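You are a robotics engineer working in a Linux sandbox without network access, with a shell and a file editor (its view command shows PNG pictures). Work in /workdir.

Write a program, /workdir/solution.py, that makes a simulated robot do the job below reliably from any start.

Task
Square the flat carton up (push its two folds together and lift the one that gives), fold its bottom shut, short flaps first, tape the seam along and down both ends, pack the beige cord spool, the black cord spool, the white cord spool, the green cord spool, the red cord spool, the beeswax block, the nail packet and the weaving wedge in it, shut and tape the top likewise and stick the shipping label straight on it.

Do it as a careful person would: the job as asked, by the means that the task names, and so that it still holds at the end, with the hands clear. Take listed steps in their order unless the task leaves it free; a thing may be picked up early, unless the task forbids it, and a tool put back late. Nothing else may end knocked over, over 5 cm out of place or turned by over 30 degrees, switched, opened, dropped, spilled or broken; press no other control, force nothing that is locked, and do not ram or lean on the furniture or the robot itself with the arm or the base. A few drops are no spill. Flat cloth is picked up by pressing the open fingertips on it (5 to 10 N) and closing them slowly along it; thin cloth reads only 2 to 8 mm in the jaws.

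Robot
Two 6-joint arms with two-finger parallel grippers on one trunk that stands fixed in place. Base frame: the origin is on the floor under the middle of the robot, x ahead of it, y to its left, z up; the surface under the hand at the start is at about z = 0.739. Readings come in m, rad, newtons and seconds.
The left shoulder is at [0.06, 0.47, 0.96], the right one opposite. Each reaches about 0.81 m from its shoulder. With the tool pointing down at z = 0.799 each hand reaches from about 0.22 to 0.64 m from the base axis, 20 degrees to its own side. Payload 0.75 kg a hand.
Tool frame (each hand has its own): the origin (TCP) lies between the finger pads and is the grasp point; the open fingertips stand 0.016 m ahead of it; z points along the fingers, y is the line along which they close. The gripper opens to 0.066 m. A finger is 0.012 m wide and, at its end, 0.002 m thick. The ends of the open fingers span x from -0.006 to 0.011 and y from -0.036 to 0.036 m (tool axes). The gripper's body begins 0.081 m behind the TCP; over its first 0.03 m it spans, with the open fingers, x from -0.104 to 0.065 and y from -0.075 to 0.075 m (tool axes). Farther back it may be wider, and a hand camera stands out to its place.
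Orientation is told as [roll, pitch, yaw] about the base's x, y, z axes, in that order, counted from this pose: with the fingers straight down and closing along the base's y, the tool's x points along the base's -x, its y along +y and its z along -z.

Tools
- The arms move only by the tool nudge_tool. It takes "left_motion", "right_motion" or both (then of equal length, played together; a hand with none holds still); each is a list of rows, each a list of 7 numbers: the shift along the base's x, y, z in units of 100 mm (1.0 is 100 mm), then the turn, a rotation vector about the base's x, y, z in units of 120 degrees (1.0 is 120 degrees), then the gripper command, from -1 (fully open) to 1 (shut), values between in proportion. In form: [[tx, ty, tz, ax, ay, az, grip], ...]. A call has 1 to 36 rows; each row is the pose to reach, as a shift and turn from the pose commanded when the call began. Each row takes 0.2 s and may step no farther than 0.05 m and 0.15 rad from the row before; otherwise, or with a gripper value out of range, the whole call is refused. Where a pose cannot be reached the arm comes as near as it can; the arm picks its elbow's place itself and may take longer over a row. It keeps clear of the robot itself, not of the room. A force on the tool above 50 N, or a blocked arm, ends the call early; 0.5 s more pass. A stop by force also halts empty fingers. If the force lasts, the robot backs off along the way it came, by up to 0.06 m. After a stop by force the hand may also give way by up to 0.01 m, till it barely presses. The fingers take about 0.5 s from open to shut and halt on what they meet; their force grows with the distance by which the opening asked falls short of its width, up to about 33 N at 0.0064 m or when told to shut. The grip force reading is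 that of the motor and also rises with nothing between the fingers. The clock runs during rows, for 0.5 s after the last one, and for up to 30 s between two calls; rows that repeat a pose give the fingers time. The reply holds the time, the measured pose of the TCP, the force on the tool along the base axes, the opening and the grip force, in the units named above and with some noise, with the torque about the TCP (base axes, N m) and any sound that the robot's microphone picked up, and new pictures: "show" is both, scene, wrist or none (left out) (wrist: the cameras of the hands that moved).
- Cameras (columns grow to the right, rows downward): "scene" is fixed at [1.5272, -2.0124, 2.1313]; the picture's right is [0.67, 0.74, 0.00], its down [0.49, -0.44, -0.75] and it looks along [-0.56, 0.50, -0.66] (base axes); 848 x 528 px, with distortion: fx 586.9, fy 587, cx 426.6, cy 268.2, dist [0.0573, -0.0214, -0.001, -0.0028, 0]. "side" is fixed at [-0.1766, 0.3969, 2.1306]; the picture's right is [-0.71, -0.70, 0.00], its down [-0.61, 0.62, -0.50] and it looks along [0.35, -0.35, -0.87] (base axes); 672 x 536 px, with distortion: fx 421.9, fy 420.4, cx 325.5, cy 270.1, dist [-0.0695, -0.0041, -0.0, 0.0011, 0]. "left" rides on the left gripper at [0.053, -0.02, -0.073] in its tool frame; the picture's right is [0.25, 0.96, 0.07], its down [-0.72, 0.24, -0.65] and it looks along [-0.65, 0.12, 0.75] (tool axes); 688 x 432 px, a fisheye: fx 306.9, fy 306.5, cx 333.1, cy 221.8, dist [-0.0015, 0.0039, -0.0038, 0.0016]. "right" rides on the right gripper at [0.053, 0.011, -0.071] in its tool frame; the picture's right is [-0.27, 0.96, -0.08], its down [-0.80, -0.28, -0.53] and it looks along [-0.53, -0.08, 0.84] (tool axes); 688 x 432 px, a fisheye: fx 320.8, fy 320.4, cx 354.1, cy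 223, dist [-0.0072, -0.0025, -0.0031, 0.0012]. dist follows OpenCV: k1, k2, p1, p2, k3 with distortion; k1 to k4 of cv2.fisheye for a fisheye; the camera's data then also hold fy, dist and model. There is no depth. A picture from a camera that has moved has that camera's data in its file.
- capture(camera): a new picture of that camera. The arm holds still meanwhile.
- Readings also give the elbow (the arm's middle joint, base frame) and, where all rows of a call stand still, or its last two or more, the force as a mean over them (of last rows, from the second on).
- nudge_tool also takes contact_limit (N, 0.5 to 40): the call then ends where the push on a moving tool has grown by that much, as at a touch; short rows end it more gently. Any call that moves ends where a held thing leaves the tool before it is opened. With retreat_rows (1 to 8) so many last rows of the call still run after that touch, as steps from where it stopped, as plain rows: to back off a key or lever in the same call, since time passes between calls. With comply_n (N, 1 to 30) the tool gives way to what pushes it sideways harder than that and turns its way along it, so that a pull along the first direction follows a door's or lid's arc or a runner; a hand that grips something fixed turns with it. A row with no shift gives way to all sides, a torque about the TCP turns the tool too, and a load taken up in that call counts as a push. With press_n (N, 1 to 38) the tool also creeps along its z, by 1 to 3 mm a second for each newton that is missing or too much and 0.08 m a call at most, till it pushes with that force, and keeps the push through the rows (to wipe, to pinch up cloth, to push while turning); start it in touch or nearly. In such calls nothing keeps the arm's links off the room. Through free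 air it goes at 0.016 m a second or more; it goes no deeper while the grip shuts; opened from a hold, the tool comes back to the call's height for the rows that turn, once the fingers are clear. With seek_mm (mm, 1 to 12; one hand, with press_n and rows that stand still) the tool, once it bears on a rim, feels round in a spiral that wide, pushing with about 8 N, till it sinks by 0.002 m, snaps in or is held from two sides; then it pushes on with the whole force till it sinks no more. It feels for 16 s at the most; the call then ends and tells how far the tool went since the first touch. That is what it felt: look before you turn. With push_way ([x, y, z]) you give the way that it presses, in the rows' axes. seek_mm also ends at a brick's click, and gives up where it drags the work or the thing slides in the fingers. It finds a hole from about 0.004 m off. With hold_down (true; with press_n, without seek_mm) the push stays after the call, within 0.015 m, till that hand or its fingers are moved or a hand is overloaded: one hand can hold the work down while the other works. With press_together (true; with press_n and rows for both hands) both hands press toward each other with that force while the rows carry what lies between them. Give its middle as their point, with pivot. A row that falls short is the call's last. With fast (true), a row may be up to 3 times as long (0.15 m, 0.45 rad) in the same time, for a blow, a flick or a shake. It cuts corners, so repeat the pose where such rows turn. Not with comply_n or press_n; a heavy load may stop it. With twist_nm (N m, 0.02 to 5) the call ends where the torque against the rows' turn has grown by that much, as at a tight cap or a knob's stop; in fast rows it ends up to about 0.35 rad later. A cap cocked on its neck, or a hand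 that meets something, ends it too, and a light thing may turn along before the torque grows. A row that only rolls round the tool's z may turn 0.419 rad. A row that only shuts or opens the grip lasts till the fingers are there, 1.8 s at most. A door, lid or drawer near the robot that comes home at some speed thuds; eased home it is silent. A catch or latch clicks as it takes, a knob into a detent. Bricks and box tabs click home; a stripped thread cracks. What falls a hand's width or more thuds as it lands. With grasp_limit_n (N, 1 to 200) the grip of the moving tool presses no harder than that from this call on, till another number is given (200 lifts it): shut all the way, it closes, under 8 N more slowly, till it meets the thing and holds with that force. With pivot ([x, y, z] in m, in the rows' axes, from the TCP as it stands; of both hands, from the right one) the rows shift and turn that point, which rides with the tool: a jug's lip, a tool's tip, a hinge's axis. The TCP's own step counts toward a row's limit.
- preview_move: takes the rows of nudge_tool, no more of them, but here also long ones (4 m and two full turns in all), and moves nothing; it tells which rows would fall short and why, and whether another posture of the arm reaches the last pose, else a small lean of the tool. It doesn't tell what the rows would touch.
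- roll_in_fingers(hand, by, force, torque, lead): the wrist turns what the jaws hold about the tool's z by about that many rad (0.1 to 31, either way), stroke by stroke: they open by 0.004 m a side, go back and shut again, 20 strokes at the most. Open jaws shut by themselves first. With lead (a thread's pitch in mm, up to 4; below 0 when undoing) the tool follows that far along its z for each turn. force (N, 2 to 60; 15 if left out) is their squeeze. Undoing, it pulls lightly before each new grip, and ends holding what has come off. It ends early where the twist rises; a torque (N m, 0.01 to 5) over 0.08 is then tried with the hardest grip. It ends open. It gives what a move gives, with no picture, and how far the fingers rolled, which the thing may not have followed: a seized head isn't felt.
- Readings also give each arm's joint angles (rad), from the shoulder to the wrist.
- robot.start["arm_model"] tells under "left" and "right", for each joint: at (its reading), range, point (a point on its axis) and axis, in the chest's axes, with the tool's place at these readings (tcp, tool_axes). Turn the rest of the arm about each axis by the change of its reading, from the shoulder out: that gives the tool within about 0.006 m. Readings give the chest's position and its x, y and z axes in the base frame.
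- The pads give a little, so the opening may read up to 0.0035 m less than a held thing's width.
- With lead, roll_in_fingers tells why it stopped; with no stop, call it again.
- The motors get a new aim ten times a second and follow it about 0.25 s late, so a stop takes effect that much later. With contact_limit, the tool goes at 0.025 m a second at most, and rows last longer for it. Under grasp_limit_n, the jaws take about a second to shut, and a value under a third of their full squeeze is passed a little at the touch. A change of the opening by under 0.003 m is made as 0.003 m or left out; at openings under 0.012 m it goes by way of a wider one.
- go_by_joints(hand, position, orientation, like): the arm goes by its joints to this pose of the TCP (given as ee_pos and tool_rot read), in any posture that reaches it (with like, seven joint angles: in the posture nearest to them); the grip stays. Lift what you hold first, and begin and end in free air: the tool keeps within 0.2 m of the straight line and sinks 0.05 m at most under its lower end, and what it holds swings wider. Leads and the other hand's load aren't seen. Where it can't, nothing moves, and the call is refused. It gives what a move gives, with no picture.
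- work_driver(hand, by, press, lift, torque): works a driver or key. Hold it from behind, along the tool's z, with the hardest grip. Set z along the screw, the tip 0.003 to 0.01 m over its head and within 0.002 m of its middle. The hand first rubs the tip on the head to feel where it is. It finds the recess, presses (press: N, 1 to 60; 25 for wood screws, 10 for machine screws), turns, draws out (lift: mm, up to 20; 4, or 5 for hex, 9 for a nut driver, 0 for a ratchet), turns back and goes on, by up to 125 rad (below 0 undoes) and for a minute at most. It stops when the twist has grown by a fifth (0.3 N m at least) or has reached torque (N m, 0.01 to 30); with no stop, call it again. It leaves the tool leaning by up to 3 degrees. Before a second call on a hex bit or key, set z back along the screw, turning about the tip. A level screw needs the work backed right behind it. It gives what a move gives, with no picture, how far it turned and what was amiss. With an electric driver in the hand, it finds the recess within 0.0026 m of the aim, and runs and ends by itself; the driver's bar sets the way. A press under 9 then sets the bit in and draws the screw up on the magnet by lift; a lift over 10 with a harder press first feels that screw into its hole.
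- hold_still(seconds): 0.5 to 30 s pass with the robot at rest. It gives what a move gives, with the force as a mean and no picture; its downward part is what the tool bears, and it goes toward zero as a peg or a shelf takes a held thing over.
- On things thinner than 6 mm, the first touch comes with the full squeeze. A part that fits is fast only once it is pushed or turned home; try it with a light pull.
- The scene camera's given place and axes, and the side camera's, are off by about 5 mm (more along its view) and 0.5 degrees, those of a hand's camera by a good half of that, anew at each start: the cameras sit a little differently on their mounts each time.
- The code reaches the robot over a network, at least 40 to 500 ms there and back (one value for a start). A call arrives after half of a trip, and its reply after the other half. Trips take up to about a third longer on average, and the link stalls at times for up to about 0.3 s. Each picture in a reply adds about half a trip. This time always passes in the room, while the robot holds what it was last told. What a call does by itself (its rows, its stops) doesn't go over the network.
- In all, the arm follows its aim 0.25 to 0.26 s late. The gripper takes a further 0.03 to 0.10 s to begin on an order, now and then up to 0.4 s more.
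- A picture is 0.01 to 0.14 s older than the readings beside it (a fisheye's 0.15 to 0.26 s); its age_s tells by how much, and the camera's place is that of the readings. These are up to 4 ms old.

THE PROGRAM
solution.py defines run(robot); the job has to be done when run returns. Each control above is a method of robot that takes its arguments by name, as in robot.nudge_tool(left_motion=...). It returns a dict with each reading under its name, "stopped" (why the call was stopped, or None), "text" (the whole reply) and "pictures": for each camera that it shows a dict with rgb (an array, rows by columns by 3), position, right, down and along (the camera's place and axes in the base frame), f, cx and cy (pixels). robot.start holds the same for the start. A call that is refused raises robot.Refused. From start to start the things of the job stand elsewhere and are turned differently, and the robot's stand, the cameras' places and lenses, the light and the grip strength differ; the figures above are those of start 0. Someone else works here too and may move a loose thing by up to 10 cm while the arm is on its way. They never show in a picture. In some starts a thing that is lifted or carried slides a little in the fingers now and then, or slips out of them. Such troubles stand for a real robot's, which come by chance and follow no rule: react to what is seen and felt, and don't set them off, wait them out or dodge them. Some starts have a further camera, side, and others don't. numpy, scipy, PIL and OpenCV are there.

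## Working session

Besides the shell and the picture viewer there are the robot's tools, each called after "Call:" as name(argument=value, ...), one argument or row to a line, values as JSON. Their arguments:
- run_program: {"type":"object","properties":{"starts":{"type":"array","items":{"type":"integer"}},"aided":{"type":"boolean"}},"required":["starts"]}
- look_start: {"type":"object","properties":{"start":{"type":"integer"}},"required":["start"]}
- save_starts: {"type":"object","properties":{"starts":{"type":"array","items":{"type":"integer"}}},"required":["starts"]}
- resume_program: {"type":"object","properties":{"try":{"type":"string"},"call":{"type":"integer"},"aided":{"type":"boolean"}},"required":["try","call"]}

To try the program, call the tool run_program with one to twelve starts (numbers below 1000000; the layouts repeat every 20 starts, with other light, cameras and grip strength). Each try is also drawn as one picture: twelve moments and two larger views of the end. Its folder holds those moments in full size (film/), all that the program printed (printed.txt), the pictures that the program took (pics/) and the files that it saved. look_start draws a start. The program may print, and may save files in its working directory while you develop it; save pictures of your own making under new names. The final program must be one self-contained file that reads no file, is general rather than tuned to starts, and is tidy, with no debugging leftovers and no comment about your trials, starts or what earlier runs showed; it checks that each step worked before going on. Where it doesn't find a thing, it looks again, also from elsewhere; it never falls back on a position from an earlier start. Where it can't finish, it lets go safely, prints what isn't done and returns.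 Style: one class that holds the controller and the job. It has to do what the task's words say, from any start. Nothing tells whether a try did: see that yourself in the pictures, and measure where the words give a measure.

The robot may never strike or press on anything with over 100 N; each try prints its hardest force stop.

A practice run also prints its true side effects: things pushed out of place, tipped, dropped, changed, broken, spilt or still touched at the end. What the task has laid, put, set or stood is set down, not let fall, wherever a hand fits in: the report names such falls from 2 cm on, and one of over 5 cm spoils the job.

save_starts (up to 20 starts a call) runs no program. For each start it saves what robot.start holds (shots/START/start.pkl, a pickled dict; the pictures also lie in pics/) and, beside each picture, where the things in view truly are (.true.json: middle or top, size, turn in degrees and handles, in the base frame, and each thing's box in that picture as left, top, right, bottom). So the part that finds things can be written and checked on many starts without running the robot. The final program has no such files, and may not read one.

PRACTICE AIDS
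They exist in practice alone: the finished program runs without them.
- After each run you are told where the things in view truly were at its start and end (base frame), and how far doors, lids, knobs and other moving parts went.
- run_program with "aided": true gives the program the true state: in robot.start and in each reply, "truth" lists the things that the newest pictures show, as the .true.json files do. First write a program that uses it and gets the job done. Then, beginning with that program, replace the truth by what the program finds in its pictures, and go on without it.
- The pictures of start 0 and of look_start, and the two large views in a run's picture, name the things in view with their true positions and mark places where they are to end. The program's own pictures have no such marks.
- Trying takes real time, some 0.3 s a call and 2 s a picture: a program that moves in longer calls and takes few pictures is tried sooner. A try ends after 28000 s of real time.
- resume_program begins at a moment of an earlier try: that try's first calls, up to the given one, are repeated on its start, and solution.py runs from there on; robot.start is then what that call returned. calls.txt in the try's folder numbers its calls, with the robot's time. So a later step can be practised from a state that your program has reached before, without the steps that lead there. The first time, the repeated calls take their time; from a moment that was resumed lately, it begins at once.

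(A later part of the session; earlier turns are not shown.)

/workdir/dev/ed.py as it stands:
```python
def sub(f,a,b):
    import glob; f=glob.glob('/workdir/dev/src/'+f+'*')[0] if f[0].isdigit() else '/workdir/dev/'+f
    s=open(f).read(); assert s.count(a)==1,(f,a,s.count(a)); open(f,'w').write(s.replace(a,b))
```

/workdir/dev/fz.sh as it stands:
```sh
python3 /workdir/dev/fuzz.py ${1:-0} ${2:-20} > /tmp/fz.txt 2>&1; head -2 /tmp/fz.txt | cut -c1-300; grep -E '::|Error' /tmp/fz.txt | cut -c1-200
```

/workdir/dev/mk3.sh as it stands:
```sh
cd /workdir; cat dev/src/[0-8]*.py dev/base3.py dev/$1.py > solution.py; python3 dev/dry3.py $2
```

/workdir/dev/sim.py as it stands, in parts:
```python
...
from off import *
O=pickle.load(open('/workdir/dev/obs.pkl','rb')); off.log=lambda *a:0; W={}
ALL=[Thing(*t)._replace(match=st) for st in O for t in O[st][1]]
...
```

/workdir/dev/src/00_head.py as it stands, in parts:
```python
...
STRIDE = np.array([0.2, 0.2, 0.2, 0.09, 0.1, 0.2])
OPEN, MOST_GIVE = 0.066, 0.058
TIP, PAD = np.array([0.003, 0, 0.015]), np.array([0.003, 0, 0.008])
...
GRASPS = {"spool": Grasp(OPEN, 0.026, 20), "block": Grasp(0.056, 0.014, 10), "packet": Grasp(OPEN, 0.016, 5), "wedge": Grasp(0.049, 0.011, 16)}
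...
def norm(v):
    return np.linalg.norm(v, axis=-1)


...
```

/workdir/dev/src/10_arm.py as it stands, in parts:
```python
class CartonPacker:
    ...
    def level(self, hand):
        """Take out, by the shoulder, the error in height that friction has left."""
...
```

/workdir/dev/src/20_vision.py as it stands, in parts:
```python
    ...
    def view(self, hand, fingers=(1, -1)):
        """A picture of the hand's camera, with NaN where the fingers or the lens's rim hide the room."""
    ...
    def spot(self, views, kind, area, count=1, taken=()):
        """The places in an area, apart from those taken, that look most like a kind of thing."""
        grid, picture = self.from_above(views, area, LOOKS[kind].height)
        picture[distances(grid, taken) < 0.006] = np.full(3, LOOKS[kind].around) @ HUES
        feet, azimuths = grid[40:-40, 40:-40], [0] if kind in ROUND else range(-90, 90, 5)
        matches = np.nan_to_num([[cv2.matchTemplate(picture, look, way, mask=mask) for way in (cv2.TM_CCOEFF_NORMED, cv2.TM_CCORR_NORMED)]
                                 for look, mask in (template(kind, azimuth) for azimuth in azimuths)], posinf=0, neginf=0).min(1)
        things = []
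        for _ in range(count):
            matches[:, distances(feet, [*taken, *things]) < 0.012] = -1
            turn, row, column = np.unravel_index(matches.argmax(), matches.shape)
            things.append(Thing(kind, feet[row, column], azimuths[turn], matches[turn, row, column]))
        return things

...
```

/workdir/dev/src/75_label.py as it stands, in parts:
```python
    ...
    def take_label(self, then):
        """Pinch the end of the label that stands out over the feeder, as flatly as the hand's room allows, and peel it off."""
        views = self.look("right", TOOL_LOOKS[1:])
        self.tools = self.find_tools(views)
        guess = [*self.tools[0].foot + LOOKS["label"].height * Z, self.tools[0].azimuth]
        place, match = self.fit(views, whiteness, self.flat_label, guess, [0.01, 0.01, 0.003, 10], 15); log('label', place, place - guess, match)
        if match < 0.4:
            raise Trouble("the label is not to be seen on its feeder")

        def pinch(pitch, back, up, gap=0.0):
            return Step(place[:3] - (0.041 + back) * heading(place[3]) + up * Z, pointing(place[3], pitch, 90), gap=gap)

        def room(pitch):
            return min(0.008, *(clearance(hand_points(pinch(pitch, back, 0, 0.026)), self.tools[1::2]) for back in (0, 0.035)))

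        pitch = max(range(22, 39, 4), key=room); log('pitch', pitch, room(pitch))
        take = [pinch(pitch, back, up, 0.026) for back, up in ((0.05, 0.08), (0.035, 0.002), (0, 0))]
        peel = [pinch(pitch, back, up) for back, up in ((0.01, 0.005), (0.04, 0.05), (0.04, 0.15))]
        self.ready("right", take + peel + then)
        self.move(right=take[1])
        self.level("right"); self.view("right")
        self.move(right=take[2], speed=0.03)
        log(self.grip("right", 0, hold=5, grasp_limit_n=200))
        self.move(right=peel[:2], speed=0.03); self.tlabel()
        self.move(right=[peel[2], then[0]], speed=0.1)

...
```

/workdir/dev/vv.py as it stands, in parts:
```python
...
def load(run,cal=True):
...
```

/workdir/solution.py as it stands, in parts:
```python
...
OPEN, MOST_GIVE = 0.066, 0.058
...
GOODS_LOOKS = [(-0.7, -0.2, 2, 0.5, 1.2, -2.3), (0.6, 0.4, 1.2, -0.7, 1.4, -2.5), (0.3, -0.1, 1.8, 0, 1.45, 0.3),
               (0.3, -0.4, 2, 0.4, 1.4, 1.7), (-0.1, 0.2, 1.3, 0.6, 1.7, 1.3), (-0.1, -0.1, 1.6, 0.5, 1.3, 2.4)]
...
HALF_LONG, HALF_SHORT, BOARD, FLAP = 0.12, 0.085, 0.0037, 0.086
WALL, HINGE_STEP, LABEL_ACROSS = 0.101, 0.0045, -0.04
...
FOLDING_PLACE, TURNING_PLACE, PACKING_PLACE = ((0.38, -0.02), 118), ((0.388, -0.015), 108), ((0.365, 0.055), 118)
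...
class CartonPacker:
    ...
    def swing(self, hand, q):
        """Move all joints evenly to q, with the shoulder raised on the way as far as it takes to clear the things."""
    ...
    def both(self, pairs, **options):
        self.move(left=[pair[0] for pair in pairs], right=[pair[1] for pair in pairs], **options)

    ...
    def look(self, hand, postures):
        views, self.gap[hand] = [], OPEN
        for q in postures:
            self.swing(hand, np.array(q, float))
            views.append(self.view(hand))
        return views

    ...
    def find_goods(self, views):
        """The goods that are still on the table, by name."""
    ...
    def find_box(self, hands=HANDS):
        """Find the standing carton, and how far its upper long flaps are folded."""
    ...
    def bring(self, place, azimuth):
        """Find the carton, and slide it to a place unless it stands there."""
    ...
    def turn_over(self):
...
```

```bash
cd /workdir && python3 - <<'E'
import sys,pickle,numpy as np; sys.path.insert(0,'dev')
from ed import sub
O=pickle.load(open('/workdir/dev/obs.pkl','rb'))
print(sorted([round(float(np.hypot(t[1][0]-.06,t[1][1]+.47)),3) for st in O for t in O[st][1] if t[0]=='label'])[-6:])
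sub('75','''        self.level("right"); self.view("right")
''','')
sub('20','''        things = []
        for _ in range(count):''','''        matches[:, np.minimum(*(norm((feet - shoulder)[..., :2]) for shoulder in self.shoulder.values())) > REACH] = -1
        things = []
        for _ in range(count):''')
sub('00','OPEN, MOST_GIVE = 0.066, 0.058','OPEN, REACH, MOST_GIVE = 0.066, 0.69, 0.058')
E
sh dev/mk3.sh f19 0; sed -n '/def find_goods/,/^$/p' dev/src/20_vision.py; rm -f /tmp/gw.pkl; python3 dev/gw.py | cut -d' ' -f1,6- | paste - - -
```

```text
[0.59, 0.591, 0.604, 0.607, 0.649, 0.679]
dry END 0

    def find_goods(self, views):
        """The goods that are still on the table, by name."""
        goods, names = {}, [name for name in SLOTS if name not in self.packed]
        carton = (Thing("carton", np.r_[self.box.rim[:2], self.table], self.box.azimuth, 1) if self.box else
                  Thing("flat", self.flat[:3] - HALF_SHORT * heading(self.flat[3] + 90), self.flat[3], 1))
        cords = [name for name in names if name in CORDS]
        if cords:
            spools = self.spot(views, "spool", GOODS_AREA, len(cords), [carton])
            misfit = [norm((self.cord_colour(views, spool) - [CORDS[name] for name in cords]) @ HUES * [1, 0.4, 2]) ** 2 for spool in spools]
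            goods = {cords[k]: spool for spool, k in zip(spools, linear_sum_assignment(misfit)[1])}
        for name in names[len(cords):]:
            goods[name], = self.spot(views, kind_of(name), GOODS_AREA, 1, [carton, *goods.values()])
        return goods

11 86/42 89/36 85/43 68/38	2 88/35 71/38 82/45 80/52	7 76/33 86/46 75/41 71/39
20 79/42 87/47 73/46 76/41	21 79/43 94/40 76/59 89/55	23 82/39 79/52 87/49 77/34
24 81/33 54/43 83/50 74/40	26 82/42 82/41 79/55 69/41	28 74/39 82/44 82/39 79/42
29 85/39 92/38 80/44 78/53	30 79/39 87/42 67/44 78/50	31 87/41 92/44 87/47 79/46
32 83/47 89/41 80/46 86/37	33 93/38 86/43 78/39 70/41	34 88/37 77/50 86/43 56/46
43 75/39 72/46 89/41 80/42	42 88/36 74/40 89/41 81/39	45 80/36 61/44 82/49 65/38
46 89/44 86/47 87/56 66/38	47 88/41 90/45 82/42 64/43	48 74/39 80/44 85/39 68/44
51 88/42 91/40 85/42 67/37	44 85/35 55/39 85/53 56/40	52 77/42 83/47 62/39 85/41
67 81/40 88/49 78/43 74/42		
```

```bash
cd /workdir && python3 - <<'E'
import sys; sys.path.insert(0,'dev')
from ed import sub
sub('20','''        matches[:, np.minimum(*(norm((feet - shoulder)[..., :2]) for shoulder in self.shoulder.values())) > REACH] = -1
''','''        if kind in GRASPS:
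            matches[:, norm((feet - self.shoulder["left"])[..., :2]) > REACH] = -1
''')
sub('00','0.066, 0.69, 0.058','0.066, 0.68, 0.058')
E
sh dev/mk3.sh f19 0; cat dev/final.py; sed -n '1,/def from_above/p;/def fit/,/def find_goods/p' dev/src/20_vision.py
```

```text
dry END 0

# builds the self-contained solution.py from dev/src
import re,glob,ast
s=''.join(open(f).read().rstrip('\n')+'\n\n' for f in sorted(glob.glob('/workdir/dev/src/[0-8]*.py')))
s=s.replace('class CartonPacker:\n\n','class CartonPacker:\n')
s=re.sub(r'\n\n\n(    \S)',r'\n\n\1',s)
s=s.replace('log(self.grip("right", 0, hold=5, grasp_limit_n=200))','self.grip("right", 0, hold=5, grasp_limit_n=200)').replace('; self.view("right")\n','\n')
s=s.replace('  self.dbg(); ','  ')
s=re.sub(r'; (log\(|self\.(dbg|troll|inbox|tlabel)\().*','',s)
s=re.sub(r'\n +log\(.*','',s)
s=s.replace('self.note(trouble)','print(f"Trouble: {trouble}")')
s+='\ndef run(robot):\n    CartonPacker(robot).work()\n'
assert not re.search(r'(?<![\w.])log\(|dbg|troll|inbox|tlabel|\.note',s),[l for l in s.split('\n') if re.search(r'(?<![\w.])log\(|dbg|troll|inbox|tlabel|\.note',l)]
tree=ast.parse(s); names=[n.id for n in ast.walk(tree) if isinstance(n,ast.Name)]+[n.attr for n in ast.walk(tree) if isinstance(n,ast.Attribute)]
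defs=[n.name for n in ast.walk(tree) if isinstance(n,(ast.FunctionDef,ast.alias))]
print('unused',[d for d in defs if d not in names and d not in('run','__init__','numpy')],[n for n in set(names) if n.isupper() and names.count(n)==1 and not hasattr(__import__('cv2'),n)],'lines',s.count('\n'),'longest',max(map(len,s.split('\n'))),'semicolons',len(re.findall(r'^[^"#\n]*;',s,re.M)))
open('/workdir/solution.py','w').write(s)
    # ------------------------------------------------------------------ seeing

    def view(self, hand, fingers=(1, -1)):
        """A picture of the hand's camera, with NaN where the fingers or the lens's rim hide the room."""
        self.reading = self.robot.hold_still(seconds=0.6)
        lens = dict(self.robot.capture(camera=hand)["pictures"][hand])
        q = self.joints(hand) - self.offset[hand]
        p, R = self.chain(hand, q)[:2]
        eye, axes = (lens["position"] - p) @ R, R.T @ np.array([lens["right"], lens["down"], lens["along"]]).T
        colour = cv2.GaussianBlur(np.float32(lens.pop("rgb")), (0, 0), 0.7)
        rows, columns = colour.shape[:2]
        shown = cv2.circle(np.zeros((rows, columns), np.uint8), (int(lens["cx"]), int(lens["cy"])), int(0.48 * columns), 1, -1)
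        for side in fingers:
            finger = (FINGER + self.reading[hand + "_finger_gap"] / 2 * Y) * [1, side, 1]
            edges = outlines(list(product(finger, finger)), 24).reshape(-1, 3)
            cv2.fillConvexPoly(shown, cv2.convexHull(np.int32(through_lens(lens, (np.r_[finger, edges] - eye) @ axes))), 0)
        colour[cv2.erode(shown, np.ones((13, 13))) == 0] = np.nan
        return View(hand, q, eye, axes, lens, colour)

    def look(self, hand, postures):
        views, self.gap[hand] = [], OPEN
        for q in postures:
            self.swing(hand, np.array(q, float))
            views.append(self.view(hand))
        return views

    def camera(self, view):
        p, R = self.chain(view.hand, view.q + self.offset[view.hand])[:2]
        return p + R @ (view.eye + self.mount[view.hand][:3]), R @ exp_rot(self.mount[view.hand][3:]) @ view.axes

    def project(self, view, points):
        eye, axes = self.camera(view)
        return through_lens(view.lens, (points - eye) @ axes)

    def from_above(self, views, area, height):
    def fit(self, views, feature, shape, guess, spread, reach):
        """The numbers with which shape's silhouette matches the views, and the share of the silhouette that matches."""
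        guess, spread = np.array(guess, float), np.array(spread, float)
        images = [np.float32(feature(view.colour)) for view in views]
        x = np.zeros(len(guess))
        for window in np.r_[np.geomspace(reach, 4, int(3 * np.log(reach)) - 1), 4]:
            drawn = []
            for change in np.r_[1e-3 * np.eye(len(x)), [0 * x]]:
                points = shape(guess + spread * (x + change))
                drawn.append([self.project(view, points) for view in views])
            slopes, misses = [], []
            for image, pixels in zip(images, np.swapaxes(drawn, 0, 1)):
                used, normals, miss = self.edges(image, pixels[-1], window)
                slopes.append(((pixels[:-1, used] - pixels[-1, used]) * normals).sum(-1).T / 1e-3)
                misses.append(miss)
            slopes, misses = np.concatenate(slopes), np.minimum(np.concatenate(misses), 1e6)
            step = 0 * x
            for scale in (1, 0.5, 0.3):
                weighted = slopes.T / (1 + ((misses - slopes @ step) / (scale * window)) ** 2) / (4 + 0.5 * window) ** 2
                step = np.linalg.solve(weighted @ slopes + np.eye(len(x)), weighted @ misses - x)
            x += step
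        shape(guess + spread * x)
        return guess + spread * x, np.sum(np.abs(misses) < 3) / (len(misses) + 10)

    def lying_carton(self, x, y, z, yaw, opening):
        """The carton on its front wall, whose middle is at x and y, opened by an angle."""
        R = rot(Z, yaw) @ np.array([Y, Z, X]).T
        faces = carton_faces(180 - opening, [0] * 4, [0] * 4) + HALF_SHORT * heading(180 - opening) + [0, BOARD, WALL / 2]
        return faces @ R.T + [x, y, z]

    def calibrate(self, views):
        """Find the flat carton, and with it the table's height and what the joints and cameras are off by."""
        def shape(x):
            for hand, errors in zip(HANDS, x[4:].reshape(2, 12)):
                self.offset[hand], self.mount[hand] = errors[:6], errors[6:]
            return self.lying_carton(*x[:4], 2)

        spread = np.r_[0.1, 0.1, 0.01, 20, np.tile(np.repeat([0.025, 0.06, 0.004, 0.005], 3), 2)]
        found, match = self.fit(views, warmth, shape, np.r_[0.44, 0.1, 0.739, 0, np.zeros(24)], spread, 80)
        self.table = found[2]
        return found[:4], match

    def find_tools(self, views):
        """The label and the gun's handle, with the feeder and the roll of tape that belong to them."""
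        label, handle = (self.spot(views, kind, TOOL_AREA)[0] for kind in ("label", "handle"))
        return [label, handle, label._replace(kind="feeder", foot=label.foot + 0.026 * heading(label.azimuth)),
                handle._replace(kind="roll", foot=handle.foot + rot(Z, handle.azimuth) @ [0.127, 0.023, 0])]

    def cord_colour(self, views, spool):
        """The colour of a spool's cord against its wood, from the views that see it from the side."""
        cords, woods = [], []
        for view in sorted(views, key=lambda view: unit(self.camera(view)[0] - spool.foot)[2]):
            toward = self.camera(view)[0] - spool.foot
            ring = np.array([rot(Z, angle) @ unit(toward * [1, 1, 0]) for angle in range(-40, 41, 10)])
            points = spool.foot + np.array([0.021 * ring + 0.013 * Z, 0.016 * ring + LOOKS["spool"].height * Z])
            cord, wood = np.log(sample(view.colour, self.project(view, points)) + 8)
            woods.extend(wood[np.isfinite(wood[:, 0])])
            if np.isfinite(cord).all() and (not cords or norm(toward[:2]) > 0.3 * toward[2]):
                cords.append(np.median(cord, 0))
        return np.median(cords, 0) - np.median(woods, 0) if cords and woods else np.full(3, -0.8)

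    def find_goods(self, views):
```

```bash
cd /workdir && cat dev/src/30_open.py
```

```text
    # ------------------------------------------------------------------ squaring the carton up

    def on_folds(self, left, right, yaw, tilts, force=0.0):
        """Both hands' shut fingertips on two points, leaning outward and pushing toward each other."""
        push = force * unit(right - left)
        return (Step(left, pointing(yaw - 90, 90 - tilts[0], 90), gap=0, push=push),
                Step(right, pointing(yaw + 90, 90 - tilts[1], 90), gap=0, push=-push))

    def beside_folds(self, flat, out=0.0, up=0.0):
        """The hands at the two folds of the flat carton, `out` from them."""
        middle, v = flat[:3] + up * Z, heading(flat[3] + 90)
        return self.on_folds(middle + (0.122 + out) * v + 0.003 * Z, middle - (0.292 + out) * v + 0.003 * Z, flat[3], (26, 28))

    def make_room(self):
        """Slide the flat carton under two fingertips, if the hands gain room at its folds by it."""
        def room(flat):
            points = [hand_points(step) for step in self.beside_folds(flat, 0.012)]
            points += [self.lying_carton(*pose, 2).reshape(-1, 3) for pose in np.linspace(flat, self.flat, 3)[:2]]
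            return min(clearance(np.concatenate(points), self.tools + [*self.goods.values()]), 0.006) - np.abs(flat - wish) @ [0.04, 0.02, 0, 1e-4]

        def on_top(flat, up, force=0.0):
            return [Step(step.point, pointing(flat[3] - 45 * SIDE[hand], 68), gap=0.015, push=-force * Z)
                    for hand, step in zip(HANDS, self.beside_folds(flat, -0.09, up))]

        wish = np.array([0.4, 0.085, self.table, 0])
        goal = max((np.array([x, y, self.table, share * self.flat[3]]) for x in np.arange(0.37, 0.44, 0.015)
                    for y in np.arange(0.04, 0.13, 0.015) for share in (0, 0.5, 1)), key=room); log('room', goal, room(goal), room(self.flat))
        if room(goal) < room(self.flat) + 0.005:
            return
        down = [on_top(self.flat, 0.1), on_top(self.flat, 0.02)]
        slide = [on_top(flat, 0.011, 4) for flat in (self.flat, goal)]
        self.ready_both(down + slide)
        self.both(down, speed=0.12)
        self.both(slide, speed=0.03); self.dbg()
        self.both([on_top(goal, 0.018)], speed=0.003); self.dbg()
        self.both([on_top(goal, 0.15)], speed=0.15)
        self.flat = goal
        self.find_flat()

    def find_flat(self):
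        """Find the lying carton, and the angle to which it is open."""
        views = [view for hand in HANDS for view in self.look(hand, CARTON_LOOKS[5:6])]
        for opening, doubt in ((2, 0), (15, 15), (45, 20), (85, 20)):
            found, match = self.fit(views, warmth, lambda x: self.lying_carton(*x), [*self.flat, opening], [0.1, 0.1, 0, 20, doubt], 60); log('flat', found, round(match, 2))
            if match > 0.65:
                self.flat, self.opening = found[:4], max(found[4], 2)
                return
        raise Trouble("the lying carton is not to be seen")

    def opened(self, angle, force=0.0, share=0.0, lift=(0, 0), out=0.0):
        """The hands at the folds of the opening carton, which has slid a share of the way to its place."""
        start = self.flat[:3] - 0.292 * heading(self.flat[3] + 90)
        yaw, under = (1 - share) * self.flat[3], start + share * ([*TUBE_PLACE, self.table] - start)
        wall, v = 2 * HALF_SHORT * heading(angle), heading(yaw + 90)
        under = under + (1 - share) * (0.17 - 0.17 * np.cos(np.radians(self.opening))) * v
        steps = self.on_folds(under + (0.242 + wall[0]) * v + (0.0017 + 0.004 * share + lift[0]) * Z, under + (0.0019 + wall[1] + lift[1]) * Z,
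                              yaw, (np.interp(angle, [60, 90], [26, 41]), np.interp(angle, [30, 90], [28, 18])), force)
        return [self.about_waist(hand, step, out) for hand, step in zip(HANDS, steps)]

    def crack_open(self):
        """Push the folds together, at the very height of their hinges, and lift the right one."""
        self.both([[step._replace(push=-3 * Z) for step in self.beside_folds(self.flat, 0.012, up)] for up in (0.012, -0.003)], speed=0.02, hold=1); self.dbg()
        lift = np.array([self.miss(hand)[2] for hand in HANDS]) + 0.001 * np.sin(self.failures * np.array([1, 2]))
        self.both([self.beside_folds(self.flat, 0.012, 0.014), self.opened(2, lift=lift + 0.006, out=1.2), self.opened(2, lift=lift, out=1.2)]); self.dbg()
        for hand in HANDS:
            self.level(hand)
        self.dbg(); self.both([self.opened(2, lift=lift, out=-1)], speed=0.015, hold=1); self.dbg()
        for force in (10, 22):
            self.both([self.opened(2, force, lift=lift)]); self.dbg()
            if not 0.4 < self.span() < 0.42:
                self.both([self.opened(2, lift=lift + 0.004, out=1.2)])
                raise Trouble("a fingertip slid off the carton's fold")
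        shut = self.span()
        self.both([self.opened(*state, lift=lift) for state in ((6, 22), (10, 22), (14, 20), (20, 16), (30, 9))], speed=0.02); self.dbg(); log('span', shut, self.span())
        if not 0.008 < shut - self.span() < 0.03:
            self.both([self.opened(2, 7, lift=lift + 0.002), self.opened(2, lift=lift + 0.004, out=1.2)])
            raise Trouble("the carton did not open")
        self.trim = {hand: np.zeros(6) for hand in HANDS}
        return lift

    def open_up(self):
        """Raise the walls between the fingertips, while the carton slides to its place."""
        for _ in range(2):
            if self.opening < 25:
                self.make_room()
        angle = self.opening
        down = [self.opened(angle, lift=(up, up), out=1.8) for up in (0.1, 0.02)]
        for k, hand in enumerate(HANDS):
            self.ready(hand, [pair[k] for pair in down], [-SIDE[hand]])
        self.both(down, speed=0.12)
        if angle < 5:
            lift = self.crack_open()
        else:
            self.move(left=[self.beside_folds(self.flat, 0.012, up)[0]._replace(push=-3 * Z) for up in (0.012, -0.003)], speed=0.02, hold=1)
            lift = np.array([self.miss("left")[2], 0])
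            self.both([self.opened(angle, lift=lift + up, out=1.8) for up in (0.012, 0)])
            self.level("left")
            self.both([self.opened(x, 280 / (x + 10), lift=lift) for x in (angle, max(angle, 30))], speed=0.02)
        angles = np.linspace(max(angle, 30), 85, 7)[1:]
        self.both([self.opened(x, 140 / x, share, lift) for x, share in zip(angles, (0.3, 0.6, 0.85, 1, 1, 1))], speed=0.04); self.dbg()

    def overbend(self):
        """Bend the walls past square for a while, so that they stay square; the left tip creeps inward to stay in its fold."""
        def bent(angle, out):
            corner = np.array([*TUBE_PLACE, self.table])
            return self.on_folds(corner + 0.005 * Z + out * Y + 0.242 * rot(X, angle - 90) @ Y, corner + 0.1727 * Z, 0,
                                 (np.interp(angle, [90, 120], [42, 60]), np.interp(angle, [90, 130], [18, 45])), 1)

        self.flat, self.opening = np.array([TUBE_PLACE[0], TUBE_PLACE[1] + HALF_LONG, self.table, 0]), 90
        self.both([*map(bent, (95, 102, 110, 120, 130, 138), np.linspace(0.011, 0.005, 6))], speed=0.04); self.dbg()
        if norm(self.miss("left")) > 0.028:
            self.move(left=self.here("left", self.miss("left") + 0.03 * Y))
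            raise Trouble("the left fingertip lost the carton's fold")
        self.robot.hold_still(seconds=20)
        self.both([*map(bent, range(130, 89, -10), np.linspace(0.004, 0, 5))], speed=0.04); self.dbg()
        self.move(left=[self.here("left", shift) for shift in ([0, 0.02, 0.003], [0, 0.06, 0.12])],
                  right=[self.here("right", shift) for shift in ([0, 0, 0.012], [0, -0.05, 0.04])], speed=0.08); self.dbg()

    def square_up(self):
        if self.box:
            with suppress(Trouble):
                return self.find_box()
        if self.failures:
            self.find_flat()
            self.box = None
        if self.opening < 70:
            self.open_up()
            self.overbend()
            self.find_flat()
        if self.opening < 70:
            raise Trouble("the carton does not stay square")
        self.stand_up()
        self.find_box()

    def span(self):
        left, right = (self.here(h).point + self.miss(h) for h in HANDS)
        return norm(left - right)

    def stand_up(self):
        """Clamp the lying tube by its end walls and stand it bottom up."""
        def held(centre, roll, share, force=7.0, out=0.0):
            yaw = self.flat[3] + share * (box.azimuth - 90 - self.flat[3])
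            return self.clamp(centre + rot(Z, yaw) @ rot(Y, roll) @ [-0.02, 0, 0.035], 90 + yaw, 90 - roll, force, out, 90)

        box = Box(np.array([*FOLDING_PLACE[0], self.table + WALL + FLAP]), FOLDING_PLACE[1])
        middle, goal = self.flat[:3] + 0.088 * Z, box.point(up=-WALL / 2 - 0.001)
        before = [held(middle + up * Z, 0, 0, 0, out) for up, out in ((0.04, 0.08), (0, 0.04))]
        press = [held(middle, 0, 0, force) for force in (0, 7)]
        turn = [held(middle + 0.032 * Z, 5, 0), held(middle + 0.082 * Z, 30, 0.2), held(goal + 0.045 * Z, 60, 0.7),
                held(goal + 0.015 * Z, 90, 1), held(goal, 90, 1)]
        after = [held(goal + up * Z, 90, 1, 0, out) for up, out in ((0, 0), (0, 0.03), (0.15, 0.06))]
        self.ready_both(before + press + turn + after)
        self.both(before[1:], speed=0.08)
        self.squeeze(press); self.dbg()
        self.both(turn, spin=0.35); self.dbg()
        self.box, self.flaps = box, np.zeros(2)
        self.both(after, speed=0.08); self.dbg()
```

```bash
cd /workdir && sed -n '/def survey/,/def obstacles/p' dev/src/20_vision.py; cat dev/src/40_flaps.py; sed -n '1,12p;30,70p' dev/src/50_turn.py
```

```text
    def survey(self):
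        views = {}
        for hand in HANDS:
            self.hop(hand, self.aim[hand])
        self.park("left")
        for hand, further in (("right", TOOL_LOOKS), ("left", GOODS_LOOKS)):
            views[hand] = self.look(hand, CARTON_LOOKS), self.look(hand, further)
            self.park(hand)
        self.flat, match = self.calibrate(views["left"][0] + views["right"][0]); log('cal', self.flat, match)
        self.aim = {hand: self.joints(hand) for hand in HANDS}
        if match < 0.55:
            raise Trouble("the flat carton is not to be seen")
        self.tools = self.find_tools(views["right"][1])
        self.goods = self.find_goods(views["left"][1])

    def standing_carton(self, x):
        """The standing carton, by its place, its seam's direction, its walls' angle and its upper flaps' angles."""
        lower = 0 if self.box.rim[2] > self.table + 0.15 else 90
        return carton_faces(x[3], x[4:], [lower] * 4) @ rot(Z, x[2]).T + [*x[:2], self.box.rim[2]]

    def find_box(self, hands=HANDS):
        """Find the standing carton, and how far its upper long flaps are folded."""
        views = [view for hand in hands for view in self.look(hand, BOX_LOOKS)]
        guess, spread = [*self.box.rim[:2], self.box.azimuth, 90], [0.05, 0.05, 15, 8] + [15] * 4
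        found, match = max((self.fit(views, warmth, self.standing_carton, guess + 2 * flaps, spread, reach)
                            for flaps in ([0, 0], [75, 0], [86, 46], [90, 90]) for reach in (25, 70)), key=lambda choice: choice[1]); log('box', found.round(3).tolist(), round(match, 2)); self.dbg()
        if match < 0.4:
            raise Trouble("the carton is not to be seen")
        self.box, self.flaps = Box(np.array([*found[:2], self.box.rim[2]]), found[2]), found[5::2]
        self.box_views, self.seen_at = views, self.reading["time"]

    def obstacles(self):
    # ------------------------------------------------------------------ folding the flaps

    def fold(self):
        self.bring(*FOLDING_PLACE)
        self.fold_long_flaps(self.fold_short_flaps() if self.flaps.max() < 30 else None)
        self.find_box()
        if self.flaps.min() < 38:
            raise Trouble("the flaps do not stay folded")

    def fold_short_flaps(self):
        """Fold both short flaps together and hold them under the left hand; gives that hand's way out."""
        def plug(point):
            return Step(point, rot(s, 8) @ rot(n, -20) @ tool_axes(-Z, -s), fingertip(-1), OPEN)

        def backstop(point):
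            return Step(point, rot(n, 33) @ tool_axes(-Z, s), fingertip(1), OPEN)

        def sweep(hand_at, side, angles, radii, force):
            return [hand_at(box.on_flap(side, angle, np.interp(angle, angles, radii)))
                    ._replace(push=-np.interp(angle, [0, 20, 70, 100], [0, force, force, 0]) * rot(np.cross(side, Z), angle) @ side)
                    for angle in range(0, 101, 10)]

        box, s, n = self.box, self.box.s, self.box.n
        left = [plug(box.on_flap(s, 0, 0.15, 0.044)), plug(box.on_flap(s, 0, 0.058, 0.024)),
                *sweep(plug, s, [50, 100], [0.058, 0.07], 2), plug(box.point(0.016, 0.005, -0.032))]
        right = [backstop(box.on_flap(-s, 0, 0.125, 0.045)), backstop(box.on_flap(-s, 0, 0.06, 0.024)),
                 *sweep(backstop, -s, [30, 90], [0.06, 0.052], 3)]
        leave = [plug(box.point(*place)) for place in ((0.024, 0.008, -0.005), (0.032, 0.012, 0.055), (0.07, 0.03, 0.125))]
        away = [backstop(box.point(-0.1, 0, 0.025)), backstop(box.point(-0.14, 0, 0.13))]
        self.ready("left", left + leave)
        self.ready("right", right + away)
        self.move(left=left[1], right=right[1], speed=0.1)
        self.move(left=left[2:7], right=right[2:7], speed=0.04); self.dbg()
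        self.move(left=left[7:], right=right[7:], speed=0.04); self.dbg()
        self.move(right=away, speed=0.1)
        self.find_box(["right"])
        if norm(self.box.rim - box.rim) > 0.025:
            self.move(left=leave, speed=0.06)
            raise Trouble("the carton slid away from under the hands")
        return leave

    def fold_long_flaps(self, leave):
        """Press the long flaps down by their edges, one after the other, for long enough to crease them."""
        def near(angle, force=0.0, up=0.0, back=0.0):
            R = pointing(box.azimuth - 55, np.interp(angle, [0, 45, 90], [8, 20, 32]))
            return Step(box.on_flap(-box.n, angle, FLAP) - 0.075 * box.s + up * Z, R, np.array([0.0125, 0, back - 0.007]), 0, -force * Z)

        def far(angle, force=0.0, up=0.0):
            R = pointing(box.azimuth - 120, np.interp(angle, [0, 45, 90], [28, 24, 32]))
            return Step(box.on_flap(box.n, angle, FLAP) + 0.035 * box.s + up * Z, R, np.array([0.0135, 0, -0.01]), 0,
                        -force * (Z + 0.3 * (angle < 45) * box.n))

        def begin(edge, start, end):
            return [edge(start, up=0.04), edge(start, up=0.008)] + [edge(angle, 4) for angle in np.linspace(start, end, 6)]

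        box, starts = self.box, np.where(self.flaps > 12, np.minimum(self.flaps, 50), 0)
        first = begin(near, starts[0], 42)
        rest = [near(angle, 4) for angle in (50, 60, 70, 80, 86)] + [near(86, 8)]
        release = [near(angle) for angle in (80, 65, 55)] + [near(55, 0, 0.01, 0.04), near(55, 0, 0.06, 0.08)]
        self.ready("right", first + rest + release)
        self.move(right=first[1:], speed=0.025); self.dbg()
        if leave:
            self.move(left=leave, speed=0.06); self.dbg()
        if self.miss("right")[2] > 0.011:
            raise Trouble("the long flap does not fold over the short ones")
        self.move(right=rest, speed=0.04); self.dbg()
        self.robot.hold_still(seconds=5)

        first = begin(far, starts[1], 50)
        rest = [far(angle, 5) for angle in (60, 70, 80, 86)]
        back = [far(angle) for angle in (80, 70, 60, 52)] + [far(48, up=0.06)]
        self.ready("left", first + rest + back)
        self.move(left=first[1:], speed=0.04); self.dbg()
        self.move(right=release, speed=0.04); self.dbg()
        self.move(left=rest, speed=0.04); self.dbg()
        self.robot.hold_still(seconds=10); self.dbg()
        self.move(left=back, speed=0.04); self.dbg()

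    # ------------------------------------------------------------------ turning the carton

    def bring(self, place, azimuth):
        """Find the carton, and slide it to a place unless it stands there."""
        for _ in range(4):
            if self.seen_at != self.reading["time"]:
                self.find_box()
            if norm(self.box.rim[:2] - place) < 0.013 and abs(self.box.azimuth - azimuth) < 5:
                return
            self.shove_box(self.box, place, azimuth)
        raise Trouble("the carton does not slide to its place")

    def clamp(self, centre, azimuth, roll, force, out=0.0, right_roll=0):
        """Both end walls pressed: the left hand's two fingertips turn the carton about the right hand's shut tip."""
        s = heading(azimuth)
        reach = (HALF_LONG + BOARD + out) * s
        return (Step(centre + reach, pointing(azimuth + 180, 8, roll), gap=0.05, push=-force * s),
                Step(centre - reach, pointing(18 + 0.8 * azimuth, 8, right_roll), gap=0, push=force * s))

    def squeeze(self, pairs):
        self.both(pairs, speed=0.025, hold=2); log('clamp', self.span())
        if self.span() < 2 * HALF_LONG - 0.004:
            raise Trouble("the carton is not between the hands")

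    def turn_over(self):
        self.bring(*TURNING_PLACE)
        box, (place, azimuth) = self.box, TURNING_PLACE
        low, high = box.point(up=-0.085), box.point(up=-0.005)
        goal = np.array([*place, self.table + 0.087])
        before = [self.clamp(high + 0.1 * Z, box.azimuth, 90, 0, 0.04), self.clamp(low, box.azimuth, 90, 0, 0.025)]
        press = [self.clamp(low, box.azimuth, 90, force) for force in (0, 7)]
        turn = [self.clamp(high, box.azimuth, roll, 7) for roll in (80, 40, 0, -40, -80)]
        turn += [self.clamp(goal + up * Z, azimuth, -90, 7) for up in (0.03, 0)]
        after = [self.clamp(goal + up * Z, azimuth, -90, 0, out) for up, out in ((0, 0), (0.01, 0.02), (0.2, 0.04))]
        self.ready_both(before + press + turn + after)
        self.both(before[1:], speed=0.12)
        self.squeeze(press)
        self.both(turn, spin=0.4)
        self.box, self.flaps = Box(np.array([*place, self.table + WALL + BOARD]), azimuth), np.zeros(2)
        self.both(after, speed=0.08)
        self.bring(*PACKING_PLACE)
```

```bash
cd /workdir && python3 - <<'E'
import sys; sys.path.insert(0,'dev')
from ed import sub
sub('20','''    def look(self, hand, postures):
        views, self.gap[hand] = [], OPEN
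        for q in postures:
            self.swing(hand, np.array(q, float))''','''    def look(self, hand, postures):
        """Views from some postures, which move aside and upward with each failure."""
        views, self.gap[hand] = [], OPEN
        for q in postures:
            self.swing(hand, q + np.array([0.06 * np.sin(2 * self.failures), -0.025 * self.failures, 0, 0, 0, 0]))''')
sub('50','''    def turn_over(self):
        self.bring(*TURNING_PLACE)
''','''    def turn_over(self):
        if not self.bottom_is_up():
            return
        self.bring(*TURNING_PLACE)
''')
sub('20','''        lower = 0 if self.box.rim[2] > self.table + 0.15 else 90
''','''        lower = 0 if self.bottom_is_up() else 90
''')
sub('20','''    def standing_carton(self''','''    def bottom_is_up(self):
        return self.box.rim[2] > self.table + WALL + FLAP / 2

    def standing_carton(self''')
sub('50','''        self.both(after, speed=0.08)
        self.bring(*PACKING_PLACE)
''','''        self.both(after, speed=0.08)
        self.find_box()
        self.find_work()
''')
sub('70','''        if not self.goods:
            self.bring(*PACKING_PLACE)
            self.goods = self.find_goods(self.look("left", GOODS_LOOKS))
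''','''        if not self.goods:
            self.find_work()
''')
sub('50','''        self.find_box()
        self.find_work()
''','''        self.bring(*PACKING_PLACE)
''')
sub('70','''            self.find_work()
''','''            self.bring(*PACKING_PLACE)
            self.goods = self.find_goods(self.look("left", GOODS_LOOKS))
''')
E
sh dev/mk3.sh f19 0; sh dev/fz.sh; python3 dev/final.py; python3 -m pyflakes solution.py 2>&1 | head -3; grep -n "self.goods = {}" solution.py
```

```text
dry END 0


unused [] [] lines 1403 longest 150 semicolons 0
python3.13: No module named pyflakes
1373:        self.goods = {}
```

```bash
cd /workdir && cp solution.py dev/final_v2.py
```

```text
(no output)
```

Call:
run_program(
  starts=[100,101,102,103],
)

```text
start 100: the program ran to its end; ended at 2194 s after 886 calls; force stops 0; side effects: none; picture: runs/090_start100/film.png
truly, at the start (base frame, m): flat carton middle [0.435, 0.1, 0.741], turned -93.0 degrees; beige cord spool middle [0.423, 0.411, 0.761], turned -72.0 degrees; flat carton inside top [0.39, 0.102, 0.828], turned -93.0 degrees; black cord spool middle [0.318, 0.325, 0.761], turned -52.0 degrees; white cord spool middle [0.34, 0.416, 0.761], turned 34.0 degrees; green cord spool middle [0.618, 0.433, 0.761], turned 58.0 degrees; red cord spool middle [0.554, 0.403, 0.761], turned 98.0 degrees; beeswax block middle [0.501, 0.32, 0.751], turned -81.0 degrees; nail packet middle [0.411, 0.338, 0.755], turned -13.0 degrees; weaving wedge middle [0.619, 0.325, 0.749], turned -83.0 degrees; shipping label middle [0.565, -0.292, 0.814], turned -93.0 degrees; flat carton back bottom flap middle [0.332, -0.065, 0.751], turned to 0.0 degrees (shut 90.0, open 0.0); flat carton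 back wall middle [0.426, -0.07, 0.751], turned to 178.0 degrees (shut 90.0, open 0.0); flat carton front bottom flap middle [0.341, 0.105, 0.741], turned to 0.0 degrees (shut 90.0, open 0.0); flat carton left bottom flap middle [0.347, 0.14, 0.748], turned to 0.0 degrees (shut 90.0, open 0.0); flat carton left wall middle [0.436, 0.135, 0.748], turned to 2.0 degrees (shut 90.0, open 0.0)
truly, at the end (base frame, m): beige cord spool middle [0.38, -0.109, 0.769], turned -23.0 degrees; flat carton inside top [0.397, -0.018, 0.747], turned -70.0 degrees; black cord spool middle [0.468, -0.069, 0.769], turned -115.0 degrees; white cord spool middle [0.324, 0.053, 0.769], turned -24.0 degrees; green cord spool middle [0.408, 0.084, 0.769], turned -86.0 degrees; red cord spool middle [0.439, 0.023, 0.767], turned 46.0 degrees; beeswax block middle [0.416, -0.039, 0.757], turned 110.0 degrees; nail packet middle [0.359, -0.024, 0.76], turned -72.0 degrees; weaving wedge middle [0.356, -0.03, 0.786], turned -70.0 degrees; shipping label middle [0.36, -0.039, 0.844], turned 20.0 degrees; flat carton back top flap middle [0.356, -0.033, 0.842], turned to 90.1 degrees (shut 90.0, open 0.0); flat carton left top flap middle [0.371, 0.056, 0.838], turned to 89.9 degrees (shut 90.0, open 0.0); flat carton right top flap middle [0.424, -0.092, 0.838], turned to 89.9 degrees (shut 90.0, open 0.0); flat carton left wall middle [0.356, 0.097, 0.791], turned to 89.7 degrees (shut 90.0, open 0.0); flat carton back wall middle [0.316, -0.048, 0.791], turned to 90.3 degrees (shut 90.0, open 0.0); flat carton front top flap middle [0.438, -0.003, 0.842], turned to 90.1 degrees (shut 90.0, open 0.0)
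truly, parts that move: flat carton back bottom flap turns from 90 (shut) to 0 (open) degrees: 0 at the start, 0 to 90.3 on the way, 90 at the end; flat carton back wall turns from 90 (shut) to 0 (open) degrees: 178 at the start, 45 to 178 on the way, 90.3 at the end; flat carton front bottom flap turns from 90 (shut) to 0 (open) degrees: 0 at the start, 0 to 90.3 on the way, 90 at the end; flat carton left bottom flap turns from 90 (shut) to 0 (open) degrees: 0 at the start, 0 to 99.8 on the way, 89.7 at the end; flat carton left wall turns from 90 (shut) to 0 (open) degrees: 2 at the start, 2 to 135 on the way, 89.7 at the end; flat carton right bottom flap turns from 90 (shut) to 0 (open) degrees: -0 at the start, -0 to 96.9 on the way, 89.7 at the end; flat carton back top flap turns from 90 (shut) to 0 (open) degrees: 0 at the start, -0.4 to 90.3 on the way, 90.1 at the end; flat carton front top flap turns from 90 (shut) to 0 (open) degrees: 0 at the start, -1.4 to 90.3 on the way, 90.1 at the end
Trouble: the tape does not stick to the wall
Trouble: the tape does not stick to the wall

start 101: the program ran to its end; ended at 2153 s after 717 calls; force stops 0; side effects: none; picture: runs/090_start101/film.png
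truly, at the start (base frame, m): flat carton middle [0.407, 0.149, 0.74], turned -83.0 degrees; beige cord spool middle [0.403, 0.549, 0.758], turned -68.0 degrees; flat carton inside top [0.363, 0.143, 0.826], turned -83.0 degrees; black cord spool middle [0.303, 0.372, 0.758], turned -58.0 degrees; white cord spool middle [0.389, 0.441, 0.758], turned -18.0 degrees; green cord spool middle [0.403, 0.374, 0.758], turned 76.0 degrees; red cord spool middle [0.668, 0.443, 0.758], turned 150.0 degrees; beeswax block middle [0.477, 0.328, 0.75], turned -76.0 degrees; nail packet middle [0.533, 0.479, 0.754], turned -126.0 degrees; weaving wedge middle [0.568, 0.336, 0.748], turned -125.0 degrees; shipping label middle [0.706, -0.262, 0.813], turned -66.0 degrees; flat carton back bottom flap middle [0.335, -0.031, 0.749], turned to 0.0 degrees (shut 90.0, open 0.0); flat carton front bottom flap middle [0.314, 0.137, 0.74], turned to 0.0 degrees (shut 90.0, open 0.0); flat carton back wall middle [0.428, -0.02, 0.749], turned to 178.0 degrees (shut 90.0, open 0.0); flat carton left bottom flap middle [0.314, 0.173, 0.747], turned to 0.0 degrees (shut 90.0, open 0.0); flat carton left wall middle [0.403, 0.184, 0.747], turned to 2.0 degrees (shut 90.0, open 0.0)
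truly, at the end (base frame, m): beige cord spool middle [0.369, -0.101, 0.765], turned -129.0 degrees; flat carton inside top [0.388, -0.009, 0.746], turned -69.0 degrees; black cord spool middle [0.464, -0.059, 0.765], turned -55.0 degrees; white cord spool middle [0.313, 0.056, 0.765], turned -136.0 degrees; green cord spool middle [0.403, 0.086, 0.765], turned 5.0 degrees; beeswax block middle [0.41, -0.042, 0.757], turned -68.0 degrees; nail packet middle [0.35, -0.02, 0.759], turned 110.0 degrees; weaving wedge middle [0.347, -0.022, 0.784], turned 110.0 degrees; shipping label middle [0.351, -0.029, 0.843], turned 22.0 degrees; flat carton left top flap middle [0.361, 0.064, 0.837], turned to 89.9 degrees (shut 90.0, open 0.0); flat carton back top flap middle [0.348, -0.026, 0.841], turned to 90.2 degrees (shut 90.0, open 0.0); flat carton right top flap middle [0.416, -0.083, 0.837], turned to 89.9 degrees (shut 90.0, open 0.0); flat carton left wall middle [0.345, 0.104, 0.79], turned to 89.3 degrees (shut 90.0, open 0.0); flat carton back wall middle [0.308, -0.042, 0.79], turned to 90.7 degrees (shut 90.0, open 0.0); flat carton front top flap middle [0.429, 0.007, 0.841], turned to 90.1 degrees (shut 90.0, open 0.0); flat carton right wall middle [0.432, -0.124, 0.79], turned to 89.3 degrees (shut 90.0, open 0.0)
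truly, parts that move: flat carton back bottom flap turns from 90 (shut) to 0 (open) degrees: 0 at the start, 0 to 90.3 on the way, 90 at the end; flat carton front bottom flap turns from 90 (shut) to 0 (open) degrees: 0 at the start, 0 to 90.3 on the way, 90 at the end; flat carton back wall turns from 90 (shut) to 0 (open) degrees: 178 at the start, 45 to 178 on the way, 90.7 at the end; flat carton left bottom flap turns from 90 (shut) to 0 (open) degrees: 0 at the start, 0 to 98.5 on the way, 89.7 at the end; flat carton left wall turns from 90 (shut) to 0 (open) degrees: 2 at the start, 2 to 135 on the way, 89.3 at the end; flat carton right bottom flap turns from 90 (shut) to 0 (open) degrees: -0 at the start, -0 to 96.6 on the way, 89.7 at the end; flat carton back top flap turns from 90 (shut) to 0 (open) degrees: 0 at the start, 0 to 90.3 on the way, 90.2 at the end; flat carton front top flap turns from 90 (shut) to 0 (open) degrees: 0 at the start, 0 to 90.3 on the way, 90.1 at the end
Trouble: the nail packet is not where it was

start 102: the program ran to its end; ended at 1695 s after 667 calls; force stops 0; side effects: none; picture: runs/090_start102/film.png
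truly, at the start (base frame, m): flat carton middle [0.433, 0.137, 0.74], turned -85.0 degrees; beige cord spool middle [0.271, 0.438, 0.76], turned -102.0 degrees; flat carton inside top [0.389, 0.133, 0.827], turned -85.0 degrees; black cord spool middle [0.302, 0.352, 0.76], turned -36.0 degrees; white cord spool middle [0.383, 0.455, 0.76], turned 33.0 degrees; green cord spool middle [0.412, 0.342, 0.76], turned 84.0 degrees; red cord spool middle [0.45, 0.45, 0.76], turned 97.0 degrees; beeswax block middle [0.571, 0.39, 0.75], turned 93.0 degrees; nail packet middle [0.496, 0.368, 0.754], turned 106.0 degrees; weaving wedge middle [0.524, 0.504, 0.748], turned -103.0 degrees; shipping label middle [0.616, -0.234, 0.813], turned -85.0 degrees; flat carton back bottom flap middle [0.354, -0.04, 0.75], turned to 0.0 degrees (shut 90.0, open 0.0); flat carton front bottom flap middle [0.34, 0.129, 0.74], turned to 0.0 degrees (shut 90.0, open 0.0); flat carton left bottom flap middle [0.341, 0.164, 0.747], turned to 0.0 degrees (shut 90.0, open 0.0); flat carton back wall middle [0.448, -0.032, 0.75], turned to 178.0 degrees (shut 90.0, open 0.0); flat carton left wall middle [0.43, 0.172, 0.747], turned to 2.0 degrees (shut 90.0, open 0.0)
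truly, at the end (base frame, m): beige cord spool middle [0.366, -0.103, 0.767], turned -86.0 degrees; flat carton inside top [0.386, -0.017, 0.746], turned -69.0 degrees; black cord spool middle [0.462, -0.066, 0.767], turned -18.0 degrees; white cord spool middle [0.311, 0.045, 0.768], turned -23.0 degrees; green cord spool middle [0.397, 0.082, 0.768], turned 24.0 degrees; red cord spool middle [0.427, 0.02, 0.766], turned 40.0 degrees; beeswax block middle [0.409, -0.051, 0.757], turned 108.0 degrees; nail packet middle [0.344, -0.025, 0.76], turned 112.0 degrees; weaving wedge middle [0.346, -0.03, 0.784], turned 109.0 degrees; shipping label middle [0.351, -0.035, 0.843], turned 21.0 degrees; flat carton left top flap middle [0.358, 0.056, 0.838], turned to 89.9 degrees (shut 90.0, open 0.0); flat carton back top flap middle [0.346, -0.034, 0.841], turned to 90.2 degrees (shut 90.0, open 0.0); flat carton right top flap middle [0.415, -0.091, 0.838], turned to 89.9 degrees (shut 90.0, open 0.0); flat carton left wall middle [0.342, 0.096, 0.791], turned to 89.8 degrees (shut 90.0, open 0.0); flat carton back wall middle [0.306, -0.05, 0.791], turned to 90.2 degrees (shut 90.0, open 0.0); flat carton front top flap middle [0.427, -0.002, 0.841], turned to 90.1 degrees (shut 90.0, open 0.0)
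truly, parts that move: flat carton back bottom flap turns from 90 (shut) to 0 (open) degrees: 0 at the start, 0 to 90.3 on the way, 90 at the end; flat carton front bottom flap turns from 90 (shut) to 0 (open) degrees: 0 at the start, 0 to 90.3 on the way, 90 at the end; flat carton left bottom flap turns from 90 (shut) to 0 (open) degrees: 0 at the start, 0 to 101.3 on the way, 89.7 at the end; flat carton back wall turns from 90 (shut) to 0 (open) degrees: 178 at the start, 45 to 178 on the way, 90.2 at the end; flat carton left wall turns from 90 (shut) to 0 (open) degrees: 2 at the start, 2 to 135 on the way, 89.8 at the end; flat carton right bottom flap turns from 90 (shut) to 0 (open) degrees: -0 at the start, -0 to 99.6 on the way, 89.7 at the end; flat carton back top flap turns from 90 (shut) to 0 (open) degrees: 0 at the start, 0 to 90.3 on the way, 90.2 at the end; flat carton front top flap turns from 90 (shut) to 0 (open) degrees: 0 at the start, 0 to 90.3 on the way, 90.1 at the end

start 103: the program ran to its end; ended at 2093 s after 723 calls; force stops 0; side effects: none; picture: runs/090_start103/film.png
truly, at the start (base frame, m): flat carton middle [0.458, 0.104, 0.744], turned -97.0 degrees; beige cord spool middle [0.557, 0.399, 0.763], turned -100.0 degrees; flat carton inside top [0.414, 0.11, 0.831], turned -97.0 degrees; black cord spool middle [0.459, 0.385, 0.763], turned -62.0 degrees; white cord spool middle [0.329, 0.388, 0.763], turned 26.0 degrees; green cord spool middle [0.421, 0.277, 0.763], turned 36.0 degrees; red cord spool middle [0.537, 0.479, 0.763], turned 126.0 degrees; beeswax block middle [0.622, 0.322, 0.754], turned 97.0 degrees; nail packet middle [0.423, 0.511, 0.758], turned 27.0 degrees; weaving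 wedge middle [0.517, 0.281, 0.753], turned 91.0 degrees; shipping label middle [0.635, -0.277, 0.818], turned -101.0 degrees; flat carton back bottom flap middle [0.343, -0.052, 0.754], turned to 0.0 degrees (shut 90.0, open 0.0); flat carton front bottom flap middle [0.365, 0.116, 0.744], turned to 0.0 degrees (shut 90.0, open 0.0); flat carton left bottom flap middle [0.373, 0.15, 0.751], turned to 0.0 degrees (shut 90.0, open 0.0); flat carton back wall middle [0.436, -0.064, 0.754], turned to 178.0 degrees (shut 90.0, open 0.0); flat carton left wall middle [0.462, 0.139, 0.751], turned to 2.0 degrees (shut 90.0, open 0.0)
truly, at the end (base frame, m): flat carton middle [0.48, 0.009, 0.795], turned -70.0 degrees; beige cord spool middle [0.377, -0.128, 0.77], turned -121.0 degrees; flat carton inside top [0.399, -0.021, 0.75], turned -70.0 degrees; black cord spool middle [0.467, -0.091, 0.77], turned -166.0 degrees; white cord spool middle [0.312, 0.044, 0.77], turned -30.0 degrees; green cord spool middle [0.405, 0.076, 0.77], turned -20.0 degrees; red cord spool middle [0.45, 0.008, 0.768], turned 58.0 degrees; beeswax block middle [0.416, -0.056, 0.761], turned 110.0 degrees; nail packet middle [0.357, -0.033, 0.764], turned -71.0 degrees; weaving wedge middle [0.356, -0.036, 0.79], turned 111.0 degrees; shipping label middle [0.365, -0.037, 0.847], turned 20.0 degrees; flat carton back top flap middle [0.358, -0.036, 0.845], turned to 90.1 degrees (shut 90.0, open 0.0); flat carton left top flap middle [0.371, 0.053, 0.842], turned to 89.9 degrees (shut 90.0, open 0.0); flat carton right top flap middle [0.426, -0.094, 0.842], turned to 89.9 degrees (shut 90.0, open 0.0); flat carton left wall middle [0.356, 0.093, 0.795], turned to 90.0 degrees (shut 90.0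, open 0.0); flat carton back wall middle [0.317, -0.051, 0.795], turned to 90.0 degrees (shut 90.0, open 0.0)
truly, parts that move: flat carton back bottom flap turns from 90 (shut) to 0 (open) degrees: 0 at the start, 0 to 90.3 on the way, 90 at the end; flat carton front bottom flap turns from 90 (shut) to 0 (open) degrees: 0 at the start, -0.1 to 90.3 on the way, 90 at the end; flat carton left bottom flap turns from 90 (shut) to 0 (open) degrees: 0 at the start, 0 to 97.8 on the way, 89.7 at the end; flat carton back wall turns from 90 (shut) to 0 (open) degrees: 178 at the start, 45 to 178 on the way, 90 at the end; flat carton left wall turns from 90 (shut) to 0 (open) degrees: 2 at the start, 2 to 135 on the way, 90 at the end; flat carton right bottom flap turns from 90 (shut) to 0 (open) degrees: -0 at the start, -0 to 99.1 on the way, 89.7 at the end; flat carton back top flap turns from 90 (shut) to 0 (open) degrees: 0 at the start, 0 to 90.3 on the way, 90.1 at the end; flat carton front top flap turns from 90 (shut) to 0 (open) degrees: 0 at the start, 0 to 90.3 on the way, 90.1 at the end
Trouble: the black cord spool is not where it was
```

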